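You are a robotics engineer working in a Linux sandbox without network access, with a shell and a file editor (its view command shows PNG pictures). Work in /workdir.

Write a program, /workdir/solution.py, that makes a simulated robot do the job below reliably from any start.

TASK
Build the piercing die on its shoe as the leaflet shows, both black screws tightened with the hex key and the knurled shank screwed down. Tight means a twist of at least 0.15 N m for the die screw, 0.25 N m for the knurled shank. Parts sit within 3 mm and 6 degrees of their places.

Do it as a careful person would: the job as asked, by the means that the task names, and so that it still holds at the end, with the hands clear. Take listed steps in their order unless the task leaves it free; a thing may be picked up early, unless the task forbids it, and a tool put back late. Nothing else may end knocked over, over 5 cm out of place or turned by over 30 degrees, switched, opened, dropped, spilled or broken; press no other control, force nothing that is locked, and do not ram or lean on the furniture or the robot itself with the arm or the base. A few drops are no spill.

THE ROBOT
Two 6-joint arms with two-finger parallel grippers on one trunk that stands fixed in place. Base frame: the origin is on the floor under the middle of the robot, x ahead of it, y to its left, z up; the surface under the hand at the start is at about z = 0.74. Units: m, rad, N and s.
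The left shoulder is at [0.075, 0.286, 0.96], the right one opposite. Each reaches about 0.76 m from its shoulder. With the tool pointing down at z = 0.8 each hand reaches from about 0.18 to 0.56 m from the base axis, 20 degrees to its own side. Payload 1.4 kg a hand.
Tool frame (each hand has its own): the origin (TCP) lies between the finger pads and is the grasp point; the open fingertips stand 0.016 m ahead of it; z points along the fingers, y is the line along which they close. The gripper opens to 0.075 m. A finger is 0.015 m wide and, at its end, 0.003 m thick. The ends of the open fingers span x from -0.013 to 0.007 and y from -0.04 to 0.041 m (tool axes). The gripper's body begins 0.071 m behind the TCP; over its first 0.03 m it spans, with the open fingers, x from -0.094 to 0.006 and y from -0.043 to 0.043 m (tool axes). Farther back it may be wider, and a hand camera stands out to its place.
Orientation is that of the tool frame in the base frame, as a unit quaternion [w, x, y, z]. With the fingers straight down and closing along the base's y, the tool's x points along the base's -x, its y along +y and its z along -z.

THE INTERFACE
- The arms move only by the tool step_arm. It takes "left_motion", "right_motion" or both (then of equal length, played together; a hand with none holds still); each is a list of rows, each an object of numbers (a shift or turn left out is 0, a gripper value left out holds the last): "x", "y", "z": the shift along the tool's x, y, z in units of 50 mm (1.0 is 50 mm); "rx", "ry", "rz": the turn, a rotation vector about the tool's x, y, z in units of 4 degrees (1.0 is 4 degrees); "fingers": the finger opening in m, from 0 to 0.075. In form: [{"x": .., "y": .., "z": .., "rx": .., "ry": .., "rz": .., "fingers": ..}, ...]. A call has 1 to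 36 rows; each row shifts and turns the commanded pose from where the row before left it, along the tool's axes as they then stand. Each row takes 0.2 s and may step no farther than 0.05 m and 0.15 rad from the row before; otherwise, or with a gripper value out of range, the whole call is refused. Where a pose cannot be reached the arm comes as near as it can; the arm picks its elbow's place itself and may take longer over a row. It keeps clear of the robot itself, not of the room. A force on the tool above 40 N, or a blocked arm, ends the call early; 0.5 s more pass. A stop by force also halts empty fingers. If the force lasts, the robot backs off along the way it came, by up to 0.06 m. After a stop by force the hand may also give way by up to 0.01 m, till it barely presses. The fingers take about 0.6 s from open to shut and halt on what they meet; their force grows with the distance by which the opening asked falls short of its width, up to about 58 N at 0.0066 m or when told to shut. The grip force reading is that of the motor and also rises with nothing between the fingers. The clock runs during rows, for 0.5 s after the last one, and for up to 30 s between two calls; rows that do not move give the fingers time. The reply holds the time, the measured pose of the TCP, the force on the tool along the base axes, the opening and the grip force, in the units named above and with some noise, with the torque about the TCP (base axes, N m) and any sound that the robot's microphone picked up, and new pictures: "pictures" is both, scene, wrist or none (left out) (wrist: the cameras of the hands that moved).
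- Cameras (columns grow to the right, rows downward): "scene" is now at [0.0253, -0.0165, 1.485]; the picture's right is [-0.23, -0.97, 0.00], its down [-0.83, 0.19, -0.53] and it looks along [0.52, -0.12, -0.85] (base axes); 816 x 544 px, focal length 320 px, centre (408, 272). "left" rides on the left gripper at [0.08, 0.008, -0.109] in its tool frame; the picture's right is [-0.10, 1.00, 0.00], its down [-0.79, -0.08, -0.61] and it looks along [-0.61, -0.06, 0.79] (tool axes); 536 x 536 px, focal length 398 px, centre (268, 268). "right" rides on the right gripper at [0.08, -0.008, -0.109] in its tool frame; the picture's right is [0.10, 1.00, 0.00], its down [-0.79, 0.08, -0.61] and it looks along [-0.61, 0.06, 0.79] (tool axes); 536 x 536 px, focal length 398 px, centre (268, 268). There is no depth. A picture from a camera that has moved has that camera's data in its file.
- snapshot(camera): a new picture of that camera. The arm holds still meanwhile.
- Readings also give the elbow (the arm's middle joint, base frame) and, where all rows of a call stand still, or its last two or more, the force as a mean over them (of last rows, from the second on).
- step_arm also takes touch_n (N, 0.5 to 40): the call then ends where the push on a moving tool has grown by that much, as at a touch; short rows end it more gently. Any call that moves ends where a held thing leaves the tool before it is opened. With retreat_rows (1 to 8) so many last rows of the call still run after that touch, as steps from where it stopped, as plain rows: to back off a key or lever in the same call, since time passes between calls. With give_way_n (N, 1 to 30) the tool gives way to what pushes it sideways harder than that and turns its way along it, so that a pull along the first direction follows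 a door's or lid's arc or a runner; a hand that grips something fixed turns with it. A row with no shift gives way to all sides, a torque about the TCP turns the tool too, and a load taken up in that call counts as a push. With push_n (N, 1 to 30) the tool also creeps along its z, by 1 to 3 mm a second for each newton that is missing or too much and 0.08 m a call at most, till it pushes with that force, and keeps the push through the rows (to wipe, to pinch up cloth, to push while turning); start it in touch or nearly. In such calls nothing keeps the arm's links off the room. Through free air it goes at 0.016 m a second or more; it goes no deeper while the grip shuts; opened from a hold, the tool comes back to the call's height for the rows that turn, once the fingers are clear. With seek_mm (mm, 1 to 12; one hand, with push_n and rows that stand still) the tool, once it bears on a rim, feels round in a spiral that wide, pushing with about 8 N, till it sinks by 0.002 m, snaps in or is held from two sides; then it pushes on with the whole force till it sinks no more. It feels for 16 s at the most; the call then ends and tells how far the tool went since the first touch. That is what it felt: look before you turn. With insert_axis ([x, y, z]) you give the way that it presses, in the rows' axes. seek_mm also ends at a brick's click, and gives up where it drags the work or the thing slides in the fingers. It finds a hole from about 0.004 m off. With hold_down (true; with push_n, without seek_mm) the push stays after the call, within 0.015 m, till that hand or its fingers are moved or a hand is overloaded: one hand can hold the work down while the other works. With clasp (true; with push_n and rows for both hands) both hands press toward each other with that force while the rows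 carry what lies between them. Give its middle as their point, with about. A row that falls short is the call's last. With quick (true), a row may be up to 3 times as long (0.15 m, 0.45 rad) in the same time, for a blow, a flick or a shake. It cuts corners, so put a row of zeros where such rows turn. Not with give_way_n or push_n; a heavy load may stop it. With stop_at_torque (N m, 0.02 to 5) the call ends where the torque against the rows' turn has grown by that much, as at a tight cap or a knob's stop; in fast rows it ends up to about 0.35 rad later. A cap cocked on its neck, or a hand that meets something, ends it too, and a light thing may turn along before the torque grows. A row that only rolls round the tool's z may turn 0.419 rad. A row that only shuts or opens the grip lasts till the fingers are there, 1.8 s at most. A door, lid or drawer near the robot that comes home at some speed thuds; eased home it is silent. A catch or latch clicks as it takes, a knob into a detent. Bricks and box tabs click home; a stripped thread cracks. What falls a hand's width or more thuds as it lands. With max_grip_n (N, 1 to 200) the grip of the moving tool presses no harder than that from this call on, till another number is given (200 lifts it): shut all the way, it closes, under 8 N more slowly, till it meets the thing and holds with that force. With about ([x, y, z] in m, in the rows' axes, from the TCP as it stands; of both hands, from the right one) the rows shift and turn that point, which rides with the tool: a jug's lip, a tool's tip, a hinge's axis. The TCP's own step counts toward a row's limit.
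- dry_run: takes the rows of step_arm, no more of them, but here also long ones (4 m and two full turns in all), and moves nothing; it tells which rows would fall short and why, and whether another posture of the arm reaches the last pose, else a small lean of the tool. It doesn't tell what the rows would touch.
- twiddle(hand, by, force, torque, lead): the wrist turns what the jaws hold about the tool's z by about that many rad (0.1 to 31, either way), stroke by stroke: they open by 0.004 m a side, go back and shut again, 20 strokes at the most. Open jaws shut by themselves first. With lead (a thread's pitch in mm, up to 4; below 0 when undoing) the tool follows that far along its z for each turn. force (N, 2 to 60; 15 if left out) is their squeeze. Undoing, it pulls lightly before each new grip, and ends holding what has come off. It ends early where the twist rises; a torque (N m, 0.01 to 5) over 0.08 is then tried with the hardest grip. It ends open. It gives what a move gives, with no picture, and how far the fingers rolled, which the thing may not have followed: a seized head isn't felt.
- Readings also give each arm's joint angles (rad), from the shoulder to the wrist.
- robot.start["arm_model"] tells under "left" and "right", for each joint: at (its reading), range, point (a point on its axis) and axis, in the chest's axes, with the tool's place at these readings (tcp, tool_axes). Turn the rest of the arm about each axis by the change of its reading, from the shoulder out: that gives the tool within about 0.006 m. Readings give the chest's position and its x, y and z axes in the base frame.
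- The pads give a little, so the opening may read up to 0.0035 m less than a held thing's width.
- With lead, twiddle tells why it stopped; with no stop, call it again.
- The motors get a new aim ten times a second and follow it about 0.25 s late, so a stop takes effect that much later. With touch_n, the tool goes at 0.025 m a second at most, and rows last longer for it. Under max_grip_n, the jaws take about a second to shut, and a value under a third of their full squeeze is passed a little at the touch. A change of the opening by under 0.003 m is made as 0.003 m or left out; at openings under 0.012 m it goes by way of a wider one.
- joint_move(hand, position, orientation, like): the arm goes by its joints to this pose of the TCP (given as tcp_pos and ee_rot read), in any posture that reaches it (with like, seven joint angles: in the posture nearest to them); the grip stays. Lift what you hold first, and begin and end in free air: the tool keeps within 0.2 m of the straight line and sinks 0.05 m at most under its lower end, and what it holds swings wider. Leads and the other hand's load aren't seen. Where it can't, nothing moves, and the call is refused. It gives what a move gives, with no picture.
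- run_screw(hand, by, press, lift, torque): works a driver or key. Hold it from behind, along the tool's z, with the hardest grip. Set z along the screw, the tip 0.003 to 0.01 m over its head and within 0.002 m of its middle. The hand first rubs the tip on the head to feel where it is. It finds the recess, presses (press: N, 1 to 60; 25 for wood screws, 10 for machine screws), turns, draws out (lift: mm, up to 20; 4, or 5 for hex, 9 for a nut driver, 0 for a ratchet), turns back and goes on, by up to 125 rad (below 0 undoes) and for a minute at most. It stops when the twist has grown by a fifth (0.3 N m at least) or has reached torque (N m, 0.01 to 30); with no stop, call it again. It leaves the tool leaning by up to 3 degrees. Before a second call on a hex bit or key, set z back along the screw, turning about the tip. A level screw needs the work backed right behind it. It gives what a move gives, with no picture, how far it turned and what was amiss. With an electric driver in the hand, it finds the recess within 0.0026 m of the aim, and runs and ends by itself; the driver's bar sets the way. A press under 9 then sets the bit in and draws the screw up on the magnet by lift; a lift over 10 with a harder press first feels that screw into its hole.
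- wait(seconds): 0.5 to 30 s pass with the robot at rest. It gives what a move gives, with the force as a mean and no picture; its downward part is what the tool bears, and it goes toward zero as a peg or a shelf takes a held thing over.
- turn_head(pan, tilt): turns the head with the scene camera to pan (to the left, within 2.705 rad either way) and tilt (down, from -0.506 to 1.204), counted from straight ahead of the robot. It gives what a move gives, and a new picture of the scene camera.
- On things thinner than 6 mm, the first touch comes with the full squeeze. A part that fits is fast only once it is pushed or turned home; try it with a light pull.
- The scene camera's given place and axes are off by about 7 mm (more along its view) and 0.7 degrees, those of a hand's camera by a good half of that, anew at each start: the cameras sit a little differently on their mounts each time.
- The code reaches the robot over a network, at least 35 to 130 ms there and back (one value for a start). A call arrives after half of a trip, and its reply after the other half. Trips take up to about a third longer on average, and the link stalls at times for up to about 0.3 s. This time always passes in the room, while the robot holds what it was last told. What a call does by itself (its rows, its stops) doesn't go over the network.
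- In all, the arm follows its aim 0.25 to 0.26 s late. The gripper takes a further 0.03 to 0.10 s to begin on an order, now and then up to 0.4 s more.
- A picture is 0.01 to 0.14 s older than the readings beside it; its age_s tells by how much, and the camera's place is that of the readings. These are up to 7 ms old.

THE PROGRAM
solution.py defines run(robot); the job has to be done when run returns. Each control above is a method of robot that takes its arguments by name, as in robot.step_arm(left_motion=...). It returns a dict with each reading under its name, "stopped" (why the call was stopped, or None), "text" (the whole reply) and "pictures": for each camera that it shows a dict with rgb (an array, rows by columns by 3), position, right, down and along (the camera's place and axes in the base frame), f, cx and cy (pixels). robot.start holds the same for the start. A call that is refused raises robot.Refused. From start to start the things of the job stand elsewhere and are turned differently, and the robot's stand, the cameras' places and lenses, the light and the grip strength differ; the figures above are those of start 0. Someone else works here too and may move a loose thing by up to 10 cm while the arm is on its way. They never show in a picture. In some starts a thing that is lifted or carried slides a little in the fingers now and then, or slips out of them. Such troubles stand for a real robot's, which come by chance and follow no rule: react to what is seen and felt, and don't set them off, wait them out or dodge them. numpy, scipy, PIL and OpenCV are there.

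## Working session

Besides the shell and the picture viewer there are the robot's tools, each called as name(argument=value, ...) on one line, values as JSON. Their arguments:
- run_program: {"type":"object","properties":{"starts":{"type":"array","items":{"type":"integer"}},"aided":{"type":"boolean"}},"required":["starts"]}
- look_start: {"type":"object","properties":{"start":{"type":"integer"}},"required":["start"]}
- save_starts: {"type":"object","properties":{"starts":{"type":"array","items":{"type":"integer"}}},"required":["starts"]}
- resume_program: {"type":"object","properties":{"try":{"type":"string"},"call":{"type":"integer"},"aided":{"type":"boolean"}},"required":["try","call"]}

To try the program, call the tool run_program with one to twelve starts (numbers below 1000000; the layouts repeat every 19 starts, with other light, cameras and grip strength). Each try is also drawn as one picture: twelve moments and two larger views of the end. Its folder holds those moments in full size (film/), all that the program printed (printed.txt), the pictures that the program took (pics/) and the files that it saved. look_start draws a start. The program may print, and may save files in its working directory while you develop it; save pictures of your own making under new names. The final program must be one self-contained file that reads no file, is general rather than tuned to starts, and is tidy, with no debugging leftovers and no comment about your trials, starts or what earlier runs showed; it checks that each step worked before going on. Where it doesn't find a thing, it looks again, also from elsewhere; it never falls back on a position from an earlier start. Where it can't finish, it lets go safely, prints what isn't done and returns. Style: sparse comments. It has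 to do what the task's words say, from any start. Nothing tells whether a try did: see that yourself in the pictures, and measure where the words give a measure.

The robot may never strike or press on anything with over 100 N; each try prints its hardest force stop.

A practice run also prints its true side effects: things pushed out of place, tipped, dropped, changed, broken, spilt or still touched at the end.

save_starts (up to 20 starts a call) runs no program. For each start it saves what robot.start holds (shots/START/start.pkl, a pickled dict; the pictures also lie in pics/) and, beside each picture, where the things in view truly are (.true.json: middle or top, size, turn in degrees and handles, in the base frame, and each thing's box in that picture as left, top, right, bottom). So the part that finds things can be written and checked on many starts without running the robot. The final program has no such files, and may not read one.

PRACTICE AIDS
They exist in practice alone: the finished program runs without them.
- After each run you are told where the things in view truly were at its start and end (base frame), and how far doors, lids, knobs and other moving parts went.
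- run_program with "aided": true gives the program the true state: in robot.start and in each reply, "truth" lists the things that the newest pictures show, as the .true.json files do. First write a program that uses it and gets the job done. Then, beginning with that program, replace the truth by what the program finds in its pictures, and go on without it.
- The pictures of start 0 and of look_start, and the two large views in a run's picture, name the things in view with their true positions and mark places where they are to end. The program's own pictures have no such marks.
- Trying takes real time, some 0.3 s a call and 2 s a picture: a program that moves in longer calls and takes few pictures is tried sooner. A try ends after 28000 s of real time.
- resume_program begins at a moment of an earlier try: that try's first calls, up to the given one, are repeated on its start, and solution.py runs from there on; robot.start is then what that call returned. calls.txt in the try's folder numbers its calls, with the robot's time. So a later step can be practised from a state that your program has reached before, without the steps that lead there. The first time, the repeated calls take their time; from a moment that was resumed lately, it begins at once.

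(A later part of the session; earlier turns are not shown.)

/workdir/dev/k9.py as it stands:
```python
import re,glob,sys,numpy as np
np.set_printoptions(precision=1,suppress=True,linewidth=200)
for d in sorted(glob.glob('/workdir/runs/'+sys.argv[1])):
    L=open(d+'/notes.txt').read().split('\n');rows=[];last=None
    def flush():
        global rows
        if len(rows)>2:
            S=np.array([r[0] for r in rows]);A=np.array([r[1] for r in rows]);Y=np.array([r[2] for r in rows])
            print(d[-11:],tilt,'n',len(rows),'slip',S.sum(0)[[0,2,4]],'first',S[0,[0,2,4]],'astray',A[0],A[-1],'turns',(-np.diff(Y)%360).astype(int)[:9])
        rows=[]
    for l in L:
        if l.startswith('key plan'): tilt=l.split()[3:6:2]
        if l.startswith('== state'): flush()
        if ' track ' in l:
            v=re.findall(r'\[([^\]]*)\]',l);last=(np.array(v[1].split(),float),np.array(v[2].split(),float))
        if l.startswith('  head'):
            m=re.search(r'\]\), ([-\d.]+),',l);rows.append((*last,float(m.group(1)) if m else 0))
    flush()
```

```bash
cd /workdir && cat dev/RESUME; ls src dev | head -100; wc -l src/*.py; df -h /workdir | tail -1; free -m
```

```text
dev:
RESUME
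__pycache__
build.py
c1.py
c2.py
c3.py
cal.pkl
d1.py
d2.py
d3.py
d4.py
d5.py
d6.py
d7.py
d8.py
data.py
f1.py
g1.py
g2.py
g3.py
g4.py
g5.py
g6.py
g7.py
k0.py
k1.py
k2.py
k3.py
k4.py
k5.py
k6.py
k7.py
k8.py
k9.py
kin.py
lib.py
mont.py
n.sh
notes.txt
p1.py
p2.py
p3.py
q1.py
res.pkl
s.sh
sec.sh
sh.py
simple.py
sub.py
t1.py
t2.py
t3.py
t4.py
t5.py
vis0.py
x_a.py
x_b.py
x_c.py
x_cal.py
x_common.py
x_d.py
x_d0.py
x_e.py
x_f.py
x_g.py
x_j.py
x_settle.py
x_survey.py

src:
m0_geom.py
m1_arm.py
m2_view.py
m3_things.py
m4_edges.py
m4b_calib.py
m4c_scene.py
m4d_parts.py
m5_body.py
m6_survey.py
m7_plan.py
m8_hands.py
m8b_screw.py
m9_build.py
m9_main.py
   122 src/m0_geom.py
   152 src/m1_arm.py
    69 src/m2_view.py
   215 src/m3_things.py
   177 src/m4_edges.py
    97 src/m4b_calib.py
    75 src/m4c_scene.py
   241 src/m4d_parts.py
   224 src/m5_body.py
   192 src/m6_survey.py
   253 src/m7_plan.py
   290 src/m8_hands.py
   165 src/m8b_screw.py
   182 src/m9_build.py
    10 src/m9_main.py
  2464 total
/dev/vda        252G   21G   61G  26% /
               total        used        free      shared  buff/cache   available
Mem:            3984         406        2619          13        1234        3578
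Swap:              0           0           0
```

```bash
cd /workdir && cat dev/build.py dev/x_common.py dev/x_f.py dev/s.sh; cat src/m9_build.py src/m9_main.py
```

```text
import sys,glob,re,os
os.chdir('/workdir')
final='final' in sys.argv
main=[a for a in sys.argv[1:] if a!='final']
files=sorted(f for f in glob.glob('src/m*.py') if not (main and 'main' in f))+main
s=''.join(open(f).read() for f in files)
if final:
    s=''.join(l for l in s.splitlines(True) if '#dbg' not in l)
    s=re.sub(r'\n{4,}','\n\n\n',s)
open('solution.py','w').write(s)
open('dev/lib.py','w').write(''.join(open(f).read() for f in sorted(glob.glob('src/m*.py'))))
compile(s,'solution.py','exec')


import sys,types
_m=types.ModuleType('lib');_m.__dict__.update(globals());sys.modules['lib']=_m
for _c in list(globals().values()):
    if isinstance(_c,type) and _c.__module__=='<run_path>': _c.__module__='lib'
KIND={'guide pillar':'pillar','dowel pin':'pin','die button':'button','die spring':'spring','punch':'punch','die screw':'screw','guide bush':'bush','punch plate':'plate','die block':'block','knurled shank':'shank','red hex key':'key','leaflet':'leaflet'}
def finish(b,extra=None):
    st={k:v for k,v in b.robot.start.items() if k!='pictures'}
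    st['pictures']={k:{a:c for a,c in v.items() if a!='rgb'} for k,v in b.robot.start['pictures'].items()}
    pickle.dump(dict(start=st,log=LOG,err=[a.error for a in b.arms],things=[(t.kind,t.pose) for t in b.things],sight=[(s[0].name,s[1],s[2],s[3].kind,s[4],s[5]) for s in b.calibration.sightings],tips=[(v.arm.name,p) for v,p in b.calibration.tips],scene=(b.scene.rgb,b.scene.f,b.scene.pose),truth=getattr(b,'alltruth',None),extra=extra,bench=getattr(b,'bench',None)),open('log.pkl','wb'))
def gather(b,r):
    if not hasattr(b,'alltruth'): b.alltruth={}
    if r.get('truth'): b.truth=r['truth']
    for t in r.get('truth') or []: b.alltruth[(t['name'],tuple(np.round(t['centre'],2)))]=t
def snap(b,arm,tag=''):
    r=b.robot.snapshot(camera=arm.name);gather(b,r);v=View(r['pictures'][arm.name],arm)
    LOG.append(('pic',arm.name,tag,v.rgb,arm.q,arm.slack,arm.width));return v
def shot(b,v,tag,*things,half=110):
    import copy
    b.shots=getattr(b,'shots',0)+1
    if not os.path.exists('shots'): os.mkdir('shots')
    im=np.clip((v.rgb[:,:,::-1]/255.)**.8*255,0,255).astype(np.uint8);s=360/half/2
    c=np.clip(v.project(things[0].middle).astype(int),half,536-half)
    im=cv2.resize(im[c[1]-half:c[1]+half,c[0]-half:c[0]+half],(360,360),interpolation=cv2.INTER_CUBIC)
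    for t,col in zip(things,[(0,255,0),(0,255,255),(255,0,255),(255,255,0)]):
        P=edge_points(v,t,t.pose,[o for o in b.things if o is not t and o.kind!=t.kind or norm(o.middle-t.middle)>20])[0]
        for p in v.project(apply(t.pose,P)): cv2.circle(im,tuple(np.round(((p-c+half+.5)*s-.5)*8).astype(int).tolist()),6,col,-1,cv2.LINE_AA,3)
    cv2.putText(im,f'{b.calls} {tag} {things[0].kind}',(3,14),0,.5,(255,255,255),1,cv2.LINE_AA)
    cv2.imwrite(f'shots/{b.calls:04d}_{b.shots:03d}_{tag}.png',im)
    pickle.dump(dict(view=v,tag=tag,things=things,all=b.things,held=b.held,grip=b.grip,bench=b.bench),open(f'shots/{b.calls:04d}_{b.shots:03d}_{tag}.pkl','wb'))
def save(b,tag=''):
    st={k:v for k,v in b.__dict__.items() if k not in('robot','reply','views','truth')}
    pickle.dump(st,open(f'state{b.calls}.pkl','wb'));note('== state',b.calls,tag)
def restore(cls,robot,f):
    b=cls.__new__(cls);b.__dict__.update(pickle.load(open('/workdir/runs/'+f,'rb')));b.robot=robot;b.views=[];b.__dict__.setdefault('holder',None);b.__dict__.setdefault('doubt',1.0);b.clouds={a:hand_cloud(a.side) for a in b.arms}
    for t in b.things: t.shape=SHAPES[t.kind]
    for a in b.arms: a.__dict__.setdefault("astray",np.zeros(3))
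    return b
def bye(b):
    for a in b.arms: b.park(a)
    b.robot.turn_head(pan=2.6,tilt=-0.4)


def tr(b,*names):
    return [(t['name'][:9],np.array(t['centre'])*1e3-BENCH,t['yaw'],t['tilt']) for t in getattr(b,'truth',[]) if any(n in t['name'] for n in names)]
def watch(b,arm,point,dist=170,tilt=(10,45)):
    obstacles=Obstacles(b.others());cloud=b.cloud(arm,75);best=None
    for _ in range(400):
        x=b.random.uniform((dist,-60,tilt[0],-10),(dist+120,60,tilt[1],10));T=b.aim(arm,point,*x)
        if arm.margin(T)>.05 and b.gap(cloud,T,obstacles)>15 and not Obstacles(b.others(b.key)).hidden(point[None],(T@arm.eye)[:3,3])[0]:
            c=x[0]+abs(x[1])
            if best is None or c<best[0]: best=(c,T)
    return best[1]

def run(robot):
    R=open('/workdir/dev/RESUME').read().strip()
    if R: b=restore(Builder,robot,R)
    else: b=Builder(robot)
    t0=time.time()
    try:
        b.build()
    except Trouble as e:
        print('GAVE UP',e,b.jobs[0][0]);note('GAVE UP',e);save(b)
    b.withdraw()
    b.robot.turn_head(pan=2.6,tilt=-0.4)
    print('calls',b.calls,'real',round(time.time()-t0),'cpu',round(time.process_time()),'MB',__import__('resource').getrusage(0).ru_maxrss//1000)
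#!/bin/bash
# s.sh RUNGLOB : events only
for d in /workdir/runs/$1; do echo "#### $(basename $d)"; sed 's/array//g; s/np.float64//g; s/  */ /g' $d/notes.txt | awk '/^== state/{s=$3" "$5" "$6} /PECK|LOST|TROUBLE|GAVE|REFUSED|STOP|tight path -[1-9][0-9]/{ if ($0 !~ /torque grew/) {k=$1; if (s!=ps){printf "\n[%s]", s; ps=s; pk=""; pl=""}; if (k=="PECK") printf "+"; else if ($0==pl) printf "*"; else {sub(/ the /," "); printf " %s;", substr($0,1,'${2:-50}')}; if (k!="PECK") pl=$0; pk=k}}' | cut -c1-${3:-330}; echo; done | grep -v '^$'


# ---------------------------------------------------------------- the job

# The leaflet's steps: part, its places on the shoe, height of its foot there, height of the mouth that it meets,
# how early it may be let go, and the parts by which it is aimed.
STEPS = (('pin', PINS, 5, 25, (0, 3, 6), ('shoe',)),
         ('block', ((0, 0),), 25, 40, (0, 3), ('shoe', 'pin')),
         ('button', PUNCHES, 25, 41, (0, 3, 6), ('block',)),
         ('screw', SCREWS, 24.5, 41, (0, 3, 6), ('block', 'button')),
         ('pillar', PILLARS, 5.5, 25, (0,), ('shoe', 'block')),
         ('spring', PILLARS, 25, 116, (0, 8, 16), ('pillar',)),
         ('plate', ((0, 0),), 75, 116, (0,), ('shoe', 'pillar')),
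         ('bush', PILLARS, 75, 116, (0, 3, 6), ('pillar',)),
         ('punch', PUNCHES, 56, 93, (0, 4, 8), ('plate',)),
         ('shank', ((0, 0),), 92.5, 103, (0,), ('plate', 'punch')))


class Builder(Screwer):
    """Works through the leaflet."""

    def __init__(self, robot):
        super().__init__(robot)
        self.jobs = [('find the parts', 'prepare', ())]
        for step in STEPS:
            self.jobs += [(f'fit a {step[0]}', 'fit', (step, place)) for place in step[1]]
            if step[0] == 'screw':
                self.jobs += [('tighten the screws', 'tighten_screws', ()), ('put the key back', 'stow_key', ())]
        self.jobs.append(('screw the shank down', 'tighten_shank', ()))
        self.tight, self.origin = [], None

    def parts(self, kind, firm):
        return [t for t in self.things if t.kind == kind and t.firm == firm]

    def seat(self, step, place):
        kind, _, foot, mouth, _, hosts = step
        pose = self.shoe.pose @ shift(*place, foot)
        if kind in ('punch', 'shank'):
            plate = self.parts('plate', True)[0].pose
            pose = flat(*plate[:2, 3], yaw_of(plate)) @ shift(*place, foot)
        hosts = [t for t in self.things if t.firm and t.kind in hosts]
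        if kind in ('spring', 'bush'):
            hosts = [min(hosts, key=lambda t: norm((t.middle - pose[:3, 3])[:2]))]
        return Seat(pose, hosts, mouth)

    def attempt(self, action, *arguments):
        """Tries an action; after a mishap the hands are emptied and what was lost is looked for."""
        try:
            try:
                action(*arguments)
                return True
            except Lost:
                raise
            except Trouble as trouble:
                note('TROUBLE', trouble)  #dbg
                if self.held:
                    self.set_down(self.origin)
        except Lost as lost:
            note('LOST', lost)  #dbg
            self.find_again(lost.thing)
        return False

    def carry(self, thing, source, target):
        note(thing.kind, 'plan', source.arm.name, source.cost, target.cost, 'tilt', round(np.degrees(np.arctan2(source.hold.pose[0, 2], -source.hold.pose[2, 2]))), source.hold.pose[:3, 3], 'drop', target.drop, thing.middle, 'to', target.seat.pose[:3, 3])  #dbg
        self.origin = source
        self.pick(thing, source)
        self.set_down(target)

    def put_aside(self, thing, keep_out=()):
        """Moves a part to a place from which it is easily fitted. Returns whether there was a way."""
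        _, places, foot, mouth, drops, _ = next(step for step in STEPS if step[0] == thing.kind)
        fixed = [t for t in self.things if t.firm and t.kind != thing.kind]
        site = Site(self, thing, Seat(self.shoe.pose @ shift(*places[0], foot), (), mouth), drops, fixed)
        _, source, target = self.route(thing, site, False, keep_out)
        if source:
            self.attempt(self.carry, thing, source, target)
        return bool(source)

    def make_room(self, thing):
        """Puts aside what keeps the hands from a part. Returns whether there was such a thing to move."""
        blocker, keep_out = self.in_the_way(thing)
        if blocker: note('make room', thing.kind, blocker.kind)  #dbg
        return bool(blocker) and self.put_aside(blocker, keep_out)

    def bring(self, kind, seat, drops):
        """Brings a loose part of a kind to a seat, and returns it."""
        for _ in range(10):
            if not self.parts(kind, False):
                self.search(self.shoe.middle, np.inf, 0)
            others = [t for t in self.things if t.firm or not (t.seat and t.seat.hosts == seat.hosts and t.kind == kind)]
            site = Site(self, Thing(kind, seat.pose), seat, drops, others)
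            ways = [(*self.route(thing, site), thing) for thing in self.parts(kind, False)]
            if not ways:
                raise Trouble(f'no {kind} is to be seen')
            _, source, target, thing = min(ways, key=lambda way: (way[3] in others, way[0]))
            if (not source or source.cost > 6) and self.make_room(thing):
                continue
            if not source:
                raise Trouble(f'no {kind} is within reach')
            if not self.attempt(self.carry, thing, source, target):
                for hold in holds(kind):
                    hold.cost += 1.5 * (hold.width == source.hold.width and norm((hold.pose - source.hold.pose)[:3, :3]) < 0.3)
            elif target.seat is seat:
                return thing
        raise Trouble(f'the {kind} could not be brought to its place')

    def fit(self, step, place):
        self.bring(step[0], self.seat(step, place), step[4]).firm = True

    def use_key(self):
        screws = [screw for screw in self.parts('screw', True) if screw not in self.tight]
        stance, strokes = self.key_plan(screws)
        self.pick(self.key, stance)
        self.origin = self.way_back(stance)
        for screw, stroke in zip(screws, strokes):
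            save(self)  #dbg
            self.tighten(screw, stroke)
            self.tight.append(screw)
        save(self)  #dbg
        self.set_down(self.origin)

    def tighten_screws(self):
        for _ in range(4):
            self.stow_key()
            self.attempt(self.use_key)
            if len(self.tight) == 2:
                return
        raise Trouble('the screws do not get tight')

    def stow_key(self):
        if not self.key or norm(self.key.middle - self.home.middle) > 20:
            self.bring('key', Seat(self.home.pose, [self.stand], 25), (0,))

    def tighten_shank(self):
        step, place = STEPS[-1], (0, 0)
        for _ in range(3):
            if not self.parts('shank', True):
                self.fit(step, place)
            seat = self.seat(step, place)
            seat.pose = shift(z=-5.2) @ seat.pose
            if self.attempt(self.screw_down, self.parts('shank', True)[0], seat):
                return
        raise Trouble('the shank does not get tight')

    def fetch_early(self):
        """Brings forward the parts that the die would cut off."""
        for step in STEPS[5:]:
            for thing in self.parts(step[0], False):
                if thing in self.things and self.cut_off(thing):
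                    self.make_room(thing)
                    if thing in self.things:
                        self.put_aside(thing)

    def prepare(self):
        self.find_fixtures()
        gather(self, self.reply)  #dbg
        self.calibrate()
        self.map_bench()
        self.take_stock()
        finish(self); save(self)  #dbg
        self.fetch_early()

    def build(self):
        while self.jobs:
            if self.calls: save(self, self.jobs[0][0])  #dbg
            _, method, arguments = self.jobs[0]
            getattr(self, method)(*arguments)
            self.jobs.pop(0)

    def withdraw(self):
        """Lays down what a hand still holds, and takes both hands away."""
        if self.held:
            arm, thing = self.holder, self.held
            for x, y in self.free_places(thing, 6):
                pose = arm.pose @ self.grip
                pose[:3, 3] = x, y, 0
                tool = shift(z=-apply(pose, thing.shape.vertices)[:, 2].min()) @ pose @ inverse(self.grip)
                if arm.margin(tool) > 0 and arm.margin(shift(z=40) @ tool) > 0:
                    self.set_down(Stance(Seat(tool @ self.grip), arm, Hold(inverse(self.grip), 0, 0, 0), tool, 40, 0, 75, 0))
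                    break
        for arm in sorted(self.arms, key=lambda arm: -arm.pose[2, 3]):
            self.park(arm)


def run(robot):
    builder = Builder(robot)
    for stage in (builder.build, builder.withdraw):
        try:
            stage()
        except (Trouble, robot.Refused) as trouble:
            print(f'Stopped: {trouble}.')
    print('Not done: ' + '; '.join(job[0] for job in builder.jobs) + '.' if builder.jobs else 'The die is built.')
```

```bash
cd /workdir && : > dev/RESUME && python dev/build.py dev/x_common.py dev/x_f.py && wc -l solution.py && du -sh runs
```

```text
2521 solution.py
20G	runs
```

run_program(starts=[10,11,12,13,14,1,17,18], aided=true)

```text
start 10: the program ran to its end; ended at 2580 s after 1829 calls; force stops 3, the hardest at 40 N; side effects: none; picture: runs/051_start10/film.png
truly, at the start (base frame, m): guide pillar middle [0.543, 0.22, 0.801], turned -90.0 degrees; dowel pin middle [0.587, -0.014, 0.757], turned -38.0 degrees; die button middle [0.43, -0.002, 0.752], turned 83.0 degrees; guide bush middle [0.374, -0.194, 0.753], turned -37.0 degrees; punch middle [0.368, -0.016, 0.764], turned 57.0 degrees; guide pillar middle [0.543, 0.17, 0.801], turned -90.0 degrees; dowel pin middle [0.521, 0.28, 0.745], turned 91.0 degrees; die button middle [0.406, -0.114, 0.752], turned 1.0 degrees; die spring middle [0.428, -0.058, 0.765], turned 76.0 degrees; punch middle [0.556, 0.062, 0.764], turned 72.0 degrees; die block middle [0.523, -0.293, 0.748], turned -118.0 degrees; punch plate middle [0.394, -0.373, 0.749], turned 59.0 degrees; die screw middle [0.684, 0.146, 0.745], turned -37.0 degrees; knurled shank middle [0.631, 0.066, 0.759], turned 138.0 degrees; red hex key middle [0.618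, -0.49, 0.805], turned -90.0 degrees
truly, at the end (base frame, m): guide pillar middle [0.508, -0.168, 0.8], turned -150.0 degrees; die spring middle [0.507, -0.052, 0.79], turned 107.0 degrees; guide bush middle [0.509, -0.168, 0.829], turned 175.0 degrees; punch middle [0.508, -0.122, 0.819], turned 58.0 degrees; guide pillar middle [0.507, -0.052, 0.8], turned -94.0 degrees; dowel pin middle [0.526, -0.087, 0.762], turned -173.0 degrees; die button middle [0.508, -0.098, 0.778], turned 65.0 degrees; die spring middle [0.508, -0.168, 0.79], turned 91.0 degrees; guide bush middle [0.506, -0.051, 0.83], turned -127.0 degrees; punch middle [0.507, -0.097, 0.819], turned 118.0 degrees; die block middle [0.508, -0.11, 0.773], turned -90.0 degrees; punch plate middle [0.507, -0.109, 0.824], turned -89.0 degrees; die screw middle [0.526, -0.133, 0.774], turned 131.0 degrees; knurled shank middle [0.507, -0.109, 0.859], turned 107.0 degrees
calls 1828 real 1575 cpu 186 MB 426

start 11: the program crashed; ended at 993 s after 586 calls; force stops 8, the hardest at 60 N; side effects: die screw is still touched; picture: runs/051_start11/film.png
truly, at the start (base frame, m): guide pillar middle [0.493, 0.02, 0.801], turned -90.0 degrees; dowel pin middle [0.47, -0.145, 0.745], turned 91.0 degrees; die button middle [0.592, -0.228, 0.752], turned -157.0 degrees; die spring middle [0.593, -0.31, 0.765], turned -51.0 degrees; guide bush middle [0.563, -0.41, 0.753], turned 141.0 degrees; punch middle [0.268, -0.14, 0.764], turned -49.0 degrees; guide pillar middle [0.493, -0.03, 0.801], turned -90.0 degrees; dowel pin middle [0.273, 0.0, 0.757], turned 141.0 degrees; die button middle [0.393, -0.187, 0.752], turned 148.0 degrees; die spring middle [0.37, -0.68, 0.765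], turned -109.0 degrees; guide bush middle [0.343, -0.433, 0.753], turned -73.0 degrees; punch middle [0.297, -0.04, 0.764], turned 120.0 degrees; die block middle [0.564, -0.508, 0.748], turned 109.0 degrees; punch plate middle [0.391, -0.557, 0.749], turned 34.0 degrees; die screw middle [0.33, -0.109, 0.745], turned -119.0 degrees; die screw middle [0.548, -0.164, 0.745], turned 70.0 degrees
truly, at the end (base frame, m): guide pillar middle [0.493, 0.02, 0.801], turned -90.0 degrees; die button middle [0.458, -0.297, 0.778], turned 170.0 degrees; die spring middle [0.593, -0.31, 0.765], turned -51.0 degrees; guide bush middle [0.563, -0.41, 0.753], turned 141.0 degrees; punch middle [0.268, -0.14, 0.764], turned -49.0 degrees; guide pillar middle [0.493, -0.03, 0.801], turned -90.0 degrees; die button middle [0.458, -0.322, 0.778], turned 59.0 degrees; die spring middle [0.37, -0.68, 0.765], turned -109.0 degrees; guide bush middle [0.343, -0.433, 0.753], turned -73.0 degrees; punch middle [0.297, -0.04, 0.764], turned 120.0 degrees; die block middle [0.458, -0.31, 0.773], turned 90.0 degrees; punch plate middle [0.391, -0.557, 0.749], turned 34.0 degrees; die screw middle [0.304, 0.037, 0.773], turned -112.0 degrees; knurled shank middle [0.346, -0.362, 0.759], turned -38.0 degrees
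GAVE UP the left arm is blocked fit a screw
Traceback (most recent call last):
  File "solution.py", line 2519, in run
    b.withdraw()
    ~~~~~~~~~~^^
  File "solution.py", line 2451, in withdraw
    self.set_down(Stance(Seat(tool @ self.grip), arm, Hold(inverse(self.grip), 0, 0, 0), tool, 40, 0, 75, 0))
    ~~~~~~~~~~~~~^^^^^^^^^^^^^^^^^^^^^^^^^^^^^^^^^^^^^^^^^^^^^^^^^^^^^^^^^^^^^^^^^^^^^^^^^^^^^^^^^^^^^^^^^^^^
  File "solution.py", line 2078, in set_down
    self.travel(arm, shift(z=stance.rise) @ stance.part @ inverse(self.grip))
    ~~~~~~~~~~~^^^^^^^^^^^^^^^^^^^^^^^^^^^^^^^^^^^^^^^^^^^^^^^^^^^^^^^^^^^^^^
  File "solution.py", line 1225, in travel
    raise Trouble(f'the {arm.name} hand has no clear path')
lib.Trouble: the left hand has no clear path

start 12: the program ran to its end; ended at 2756 s after 2194 calls; force stops 12, the hardest at 40 N; side effects: none; picture: runs/051_start12/film.png
truly, at the start (base frame, m): guide pillar middle [0.543, 0.27, 0.801], turned -90.0 degrees; dowel pin middle [0.369, 0.284, 0.757], turned 172.0 degrees; die button middle [0.412, 0.364, 0.752], turned 144.0 degrees; guide bush middle [0.677, -0.346, 0.753], turned 128.0 degrees; punch middle [0.627, 0.233, 0.764], turned -68.0 degrees; guide pillar middle [0.543, 0.22, 0.801], turned -90.0 degrees; dowel pin middle [0.614, 0.283, 0.757], turned 108.0 degrees; die button middle [0.371, -0.137, 0.752], turned 150.0 degrees; die spring middle [0.392, -0.313, 0.765], turned -86.0 degrees; punch middle [0.352, -0.037, 0.764], turned -54.0 degrees; die block middle [0.453, -0.449, 0.748], turned 5.0 degrees; punch plate middle [0.502, -0.255, 0.749], turned 0.0 degrees; die screw middle [0.336, 0.058, 0.745], turned 155.0 degrees; die screw middle [0.633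, 0.038, 0.745], turned -33.0 degrees; knurled shank middle [0.61, -0.05, 0.759], turned 85.0 degrees; red hex key middle [0.618, -0.44, 0.805], turned -90.0 degrees
truly, at the end (base frame, m): guide pillar middle [0.508, -0.002, 0.8], turned -141.0 degrees; dowel pin middle [0.49, -0.083, 0.763], turned -166.0 degrees; die spring middle [0.508, -0.002, 0.79], turned -174.0 degrees; guide bush middle [0.508, -0.117, 0.829], turned -160.0 degrees; guide pillar middle [0.508, -0.118, 0.8], turned 162.0 degrees; die spring middle [0.507, -0.118, 0.79], turned -148.0 degrees; guide bush middle [0.582, 0.026, 0.754], turned -106.0 degrees; punch middle [0.352, -0.037, 0.764], turned -54.0 degrees; die block middle [0.508, -0.06, 0.773], turned 91.0 degrees; punch plate middle [0.509, -0.059, 0.824], turned 90.0 degrees; die screw middle [0.49, -0.037, 0.774], turned 108.0 degrees; knurled shank middle [0.657, -0.044, 0.759], turned 4.0 degrees
GAVE UP no bush is within reach fit a bush
calls 2193 real 1694 cpu 210 MB 466

start 13: the program ran to its end; ended at 2196 s after 1654 calls; force stops 0; side effects: none; picture: runs/051_start13/film.png
truly, at the start (base frame, m): guide pillar middle [0.543, 0.37, 0.801], turned -90.0 degrees; dowel pin middle [0.65, 0.235, 0.757], turned 108.0 degrees; die button middle [0.631, 0.06, 0.752], turned -134.0 degrees; die spring middle [0.399, -0.391, 0.765], turned -151.0 degrees; guide bush middle [0.613, -0.055, 0.753], turned -33.0 degrees; punch middle [0.408, 0.469, 0.764], turned 22.0 degrees; guide pillar middle [0.543, 0.32, 0.801], turned -90.0 degrees; dowel pin middle [0.473, 0.464, 0.757], turned -170.0 degrees; die button middle [0.352, 0.273, 0.752], turned -38.0 degrees; die spring middle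 [0.399, -0.07, 0.765], turned -2.0 degrees; guide bush middle [0.512, -0.21, 0.753], turned -127.0 degrees; punch middle [0.627, 0.446, 0.764], turned -30.0 degrees; die block middle [0.608, -0.148, 0.748], turned -24.0 degrees; punch plate middle [0.406, -0.187, 0.749], turned 58.0 degrees; die screw middle [0.328, 0.063, 0.745], turned -149.0 degrees; die screw middle [0.576, 0.16, 0.745], turned -127.0 degrees
truly, at the end (base frame, m): guide pillar middle [0.507, 0.098, 0.8], turned -168.0 degrees; die spring middle [0.509, -0.018, 0.79], turned -166.0 degrees; guide bush middle [0.507, 0.098, 0.829], turned -20.0 degrees; guide pillar middle [0.509, -0.018, 0.8], turned -121.0 degrees; die button middle [0.508, 0.028, 0.778], turned -142.0 degrees; guide bush middle [0.51, -0.017, 0.83], turned -96.0 degrees; punch middle [0.508, 0.053, 0.819], turned -87.0 degrees; die block middle [0.508, 0.04, 0.773], turned 90.0 degrees; punch plate middle [0.508, 0.041, 0.824], turned 92.0 degrees; knurled shank middle [0.508, 0.041, 0.859], turned 170.0 degrees
calls 1653 real 1320 cpu 103 MB 401

start 14: the program ran to its end; ended at 2399 s after 1685 calls; force stops 1, the hardest at 47 N; side effects: none; picture: runs/051_start14/film.png
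truly, at the start (base frame, m): guide pillar middle [0.443, 0.17, 0.801], turned -90.0 degrees; dowel pin middle [0.547, 0.174, 0.757], turned 177.0 degrees; die button middle [0.258, 0.131, 0.752], turned 148.0 degrees; die spring middle [0.34, -0.191, 0.765], turned -119.0 degrees; guide bush middle [0.466, -0.301, 0.753], turned 22.0 degrees; punch middle [0.571, -0.11, 0.764], turned 5.0 degrees; guide pillar middle [0.443, 0.12, 0.801], turned -90.0 degrees; dowel pin middle [0.504, 0.14, 0.757], turned 178.0 degrees; die button middle [0.52, -0.074, 0.752], turned 7.0 degrees; guide bush middle [0.622, -0.425, 0.753], turned 47.0 degrees; punch middle [0.463, -0.207, 0.764], turned 54.0 degrees; die block middle [0.439, -0.429, 0.748], turned -80.0 degrees; punch plate middle [0.28, -0.313, 0.749], turned -83.0 degrees; die screw middle [0.302, -0.113, 0.745], turned -164.0 degrees; die screw middle [0.572, -0.029, 0.745], turned 126.0 degrees; knurled shank middle [0.287, -0.052, 0.759], turned -122.0 degrees
truly, at the end (base frame, m): guide pillar middle [0.408, -0.102, 0.8], turned -135.0 degrees; die button middle [0.408, -0.173, 0.778], turned -74.0 degrees; die spring middle [0.409, -0.218, 0.79], turned -147.0 degrees; guide bush middle [0.41, -0.219, 0.83], turned -158.0 degrees; punch middle [0.408, -0.148, 0.819], turned 68.0 degrees; guide pillar middle [0.409, -0.218, 0.8], turned 166.0 degrees; dowel pin middle [0.426, -0.137, 0.762], turned 136.0 degrees; die button middle [0.408, -0.147, 0.778], turned -6.0 degrees; die spring middle [0.408, -0.102, 0.79], turned 30.0 degrees; guide bush middle [0.407, -0.103, 0.829], turned 158.0 degrees; punch middle [0.409, -0.173, 0.819], turned -167.0 degrees; die block middle [0.408, -0.16, 0.773],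 turned 90.0 degrees; punch plate middle [0.409, -0.161, 0.824], turned 91.0 degrees; die screw middle [0.426, -0.183, 0.774], turned 101.0 degrees; knurled shank middle [0.409, -0.161, 0.859], turned 175.0 degrees; red hex key middle [0.517, -0.538, 0.805], turned -84.0 degrees
calls 1684 real 1463 cpu 128 MB 410

start 1: the program ran to its end; ended at 2141 s after 1626 calls; force stops 0; side effects: none; picture: runs/051_start1/film.png
truly, at the start (base frame, m): guide pillar middle [0.493, 0.22, 0.801], turned -90.0 degrees; dowel pin middle [0.571, 0.049, 0.757], turned -74.0 degrees; die button middle [0.655, 0.178, 0.752], turned 39.0 degrees; die spring middle [0.592, -0.161, 0.765], turned 62.0 degrees; punch middle [0.355, -0.022, 0.764], turned 161.0 degrees; guide pillar middle [0.493, 0.17, 0.801], turned -90.0 degrees; dowel pin middle [0.605, 0.137, 0.757], turned 37.0 degrees; die button middle [0.375, 0.023, 0.752], turned -173.0 degrees; die spring middle [0.535, -0.288, 0.765], turned 70.0 degrees; guide bush middle [0.48, -0.378, 0.753], turned -77.0 degrees; punch middle [0.273, -0.118, 0.764], turned -120.0 degrees; die block middle [0.356, -0.33, 0.748], turned 153.0 degrees; punch plate middle [0.361, -0.175, 0.749], turned 80.0 degrees; die screw middle [0.599, -0.094, 0.745], turned 7.0 degrees; die screw middle [0.57, 0.097, 0.745], turned -115.0 degrees; knurled shank middle [0.651, 0.09, 0.759], turned 116.0 degrees
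truly, at the end (base frame, m): guide pillar middle [0.457, -0.052, 0.8], turned -91.0 degrees; punch plate middle [0.458, -0.111, 0.824], turned 91.0 degrees; knurled shank middle [0.458, -0.111, 0.859], turned 76.0 degrees
calls 1625 real 1317 cpu 121 MB 398

start 17: the program ran to its end; ended at 1405 s after 1137 calls; force stops 0; side effects: none; picture: runs/051_start17/film.png
truly, at the start (base frame, m): guide pillar middle [0.443, 0.32, 0.801], turned -90.0 degrees; dowel pin middle [0.485, 0.111, 0.757], turned -111.0 degrees; die button middle [0.286, 0.103, 0.752], turned -28.0 degrees; die spring middle [0.463, -0.236, 0.765], turned 155.0 degrees; guide bush middle [0.48, -0.152, 0.753], turned -156.0 degrees; punch middle [0.516, 0.076, 0.764], turned -36.0 degrees; guide pillar middle [0.443, 0.27, 0.801], turned -90.0 degrees; dowel pin middle [0.497, 0.407, 0.757], turned 25.0 degrees; die button middle [0.498, -0.104, 0.752], turned 169.0 degrees; die spring middle [0.352, -0.351, 0.765], turned 60.0 degrees; guide bush middle [0.6, -0.342, 0.753], turned 10.0 degrees; die block middle [0.296, 0.037, 0.748], turned 175.0 degrees; punch plate middle [0.288, -0.123, 0.749], turned -88.0 degrees; die screw middle [0.22, 0.09, 0.745], turned -163.0 degrees; die screw middle [0.336, 0.109, 0.745], turned -66.0 degrees; knurled shank middle [0.334, 0.496, 0.759], turned 122.0 degrees
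truly, at the end (base frame, m): die spring middle [0.463, -0.236, 0.765], turned 155.0 degrees; die spring middle [0.352, -0.351, 0.765], turned 60.0 degrees; guide bush middle [0.6, -0.342, 0.753], turned 10.0 degrees; red hex key middle [0.315, -0.517, 0.749], turned 154.0 degrees
GAVE UP the key does not go in tighten the screws
calls 1136 real 807 cpu 70 MB 403

start 18: the program ran to its end; ended at 2547 s after 2004 calls; force stops 0; side effects: none; picture: runs/051_start18/film.png
truly, at the start (base frame, m): dowel pin middle [0.396, -0.004, 0.757], turned 12.0 degrees; die button middle [0.303, -0.122, 0.752], turned -85.0 degrees; die spring middle [0.534, -0.398, 0.765], turned -158.0 degrees; guide bush middle [0.455, -0.292, 0.753], turned 52.0 degrees; punch middle [0.576, 0.289, 0.764], turned 38.0 degrees; guide pillar middle [0.493, 0.17, 0.801], turned -90.0 degrees; dowel pin middle [0.377, -0.047, 0.757], turned 161.0 degrees; die button middle [0.571, 0.059, 0.752], turned 93.0 degrees; die spring middle [0.365, -0.19, 0.765], turned -118.0 degrees; guide bush middle [0.577, -0.279, 0.753], turned -179.0 degrees; punch middle [0.354, -0.128, 0.764], turned 166.0 degrees; die block middle [0.569, -0.175, 0.748], turned 116.0 degrees; punch plate middle [0.353, -0.496, 0.749], turned -130.0 degrees; die screw middle [0.286, 0.223, 0.745], turned -125.0 degrees; die screw middle [0.377, 0.063, 0.745], turned 3.0 degrees; knurled shank middle [0.571, -0.008, 0.759], turned 133.0 degrees
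truly, at the end (base frame, m): dowel pin middle [0.44, -0.133, 0.763], turned 176.0 degrees; guide bush middle [0.456, -0.052, 0.83], turned -140.0 degrees; die block middle [0.458, -0.11, 0.773], turned 90.0 degrees; punch plate middle [0.457, -0.111, 0.824], turned -89.0 degrees; die screw middle [0.44, -0.087, 0.774], turned 114.0 degrees; knurled shank middle [0.457, -0.111, 0.859], turned 159.0 degrees
calls 2003 real 1535 cpu 126 MB 403
```

```bash
cd /workdir && dev/s.sh '051*' 60 500; python dev/k9.py '051*'
```

```text
#### 051_start1
[320 a button]+
[1008  ]++++++++
#### 051_start10
[218 a pin]  STOP left stopped in row 2 (left hand): force on the tool p;  STOP left stopped in row 3 (left hand): force on the tool p;  STOP left stopped in row 4 (left hand): force on the tool p; LOST pin did not come between the fingers;
[373 a button] TROUBLE button lies otherwise than it seemed;
[1293  ]+
#### 051_start11
[244 a pin] TROUBLE pin lies otherwise than it seemed;
[385 a screw] TROUBLE screw does not sit right; LOST screw did not come between the fingers;  STOP right None [('right hand out of reach, approached as f;  STOP right None [('right hand out of reach, approached as f;  STOP right None [('right hand out of reach, approached as f; TROUBLE right arm is blocked;  STOP right None [('right hand out of reach, approached as f;  STOP right None [('right hand out of reach, approached as f;  STOP right None [('right hand out of reach, approached as f;  STOP
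#### 051_start12
[225 a pin] TROUBLE left hand has no clear path; TROUBLE left hand has no clear path;+
[359 a button]++++++
[1244 a pillar]  STOP left stopped in row 5 (left hand): held thing left the; LOST pillar slipped out of the fingers;
[1536 a bush] TROUBLE right hand does not get to its place;  STOP right stopped in row 8 (right hand): force on the tool;  STOP right stopped in row 2 (right hand): force on the tool;  STOP right stopped in row 2 (right hand): force on the tool;  STOP right stopped in row 3 (right hand): force on the tool;  STOP right stopped in row 3 (right hand): force on the tool;  STOP right stopped in row 3 (right hand): force on the tool;  STOP right stopped in row 3 (right hand): force on the tool;  STOP 
#### 051_start13
[401 a screw]+
[1289 a plate] TROUBLE plate does not sit right;
#### 051_start14
[397 a screw]++
[1139  ]+
[1566 a shank]  STOP right stopped in row 32 (right hand): force on the too;
#### 051_start17
[451  ] TROUBLE a screw does not get tight;++++++++++++++++++ GAVE UP key does not go in;
#### 051_start18
[1068  ]++++++++++++++++++ TROUBLE key does not go in;+
[1713 a bush]++++++
[1880 a shank]+
/051_start1 ['right', '32.0'] n 14 slip [13.6 20.8  2.7] first [ 0.7  0.2 -0.7] astray [-0.9 -0.5  0.8] [-0.5 -1.3  0.7] turns [109 120 120  66 114  91  89 120  90]
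/051_start1 ['right', '32.0'] n 13 slip [-4.9  2.2  1.1] first [-0.   0.2 -0.4] astray [-0.  -1.  -0.3] [-0.1 -1.1 -0.5] turns [110  93 121 119 120 121 119 121 120]
051_start10 ['right', '48.0'] n 14 slip [20.3 19.1 -0.9] first [ 4.9  5.5 -1.3] astray [-0.1  1.5 -2.8] [-0.1 -0.8 -1.9] turns [108 121 120 119 120 121 119 121 120]
051_start10 ['right', '48.0'] n 22 slip [-6.7  5.1 -4.4] first [-0.2  0.2 -0.8] astray [-0.3  0.6 -1.6] [ 0.1 -0.3 -1.2] turns [ 93   0 120   1 110  56   1  72  64]
051_start12 ['right', '48.0'] n 15 slip [12.3 29.4  4.6] first [-1.2  1.4  1.1] astray [-1.5 -1.7  0.6] [-1.3 -2.1  1.1] turns [111 121 119 121  64 116 120 120  69]
051_start12 ['right', '48.0'] n 19 slip [16.3 31.7 -3.1] first [ 0.5 -0.2  1.1] astray [-1.8 -2.7  0.5] [-2.1 -1.6 -5.8] turns [121 120 120 115  10  66   0 109 120]
051_start13 ['right', '64.0'] n 17 slip [20.2  1.2 15.5] first [0.1 2.  4. ] astray [-2.   1.3  2.1] [-2.   2.7  1.8] turns [  0 103   0 119   0 120 121 119 122]
051_start13 ['right', '64.0'] n 13 slip [ 8.8  5.5 -9. ] first [-0.1  0.3 -0.1] astray [-1.3  0.4  0.8] [-1.  -0.6  0.3] turns [ 78 120 120 120 121 120 120 120 120]
051_start14 ['right', '32.0'] n 24 slip [8.8 4.7 5.5] first [ 0.5  0.1 -0.1] astray [-0.7 -0.8 -0.8] [-0.3 -1.  -0.6] turns [116 115  96 106  60 103   0 121  73]
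051_start14 ['right', '32.0'] n 14 slip [ 5.2 33.7  3.9] first [-0.1  0.8 -1.3] astray [-0.1 -0.8 -0.7] [-0.4 -0.5 -1.7] turns [118 118  84 103 109 114  95 121 118]
051_start17 ['right', '24.0'] n 31 slip [63.  13.3 17.1] first [ 0.3 -0.3  0.3] astray [-0.9 -0.7  0.4] [ 0.9 -1.8 -0.6] turns [122  36  84 108  83 110 108 119  72]
051_start18 ['right', '40.0'] n 15 slip [10.  14.4  2.8] first [ 0.2  0.1 -0.3] astray [-1.  -0.1 -0.6] [-1.1  0.2 -0.6] turns [110 120 120  78 102 120 120  25  95]
051_start18 ['right', '40.0'] n 14 slip [ 2.  -8.8  1.8] first [-0.2 -0.2 -0.5] astray [-1.  -0.4 -1.3] [-0.3 -0.2 -1.3] turns [ 72 120 120 120 120 121 119 120  17]
```

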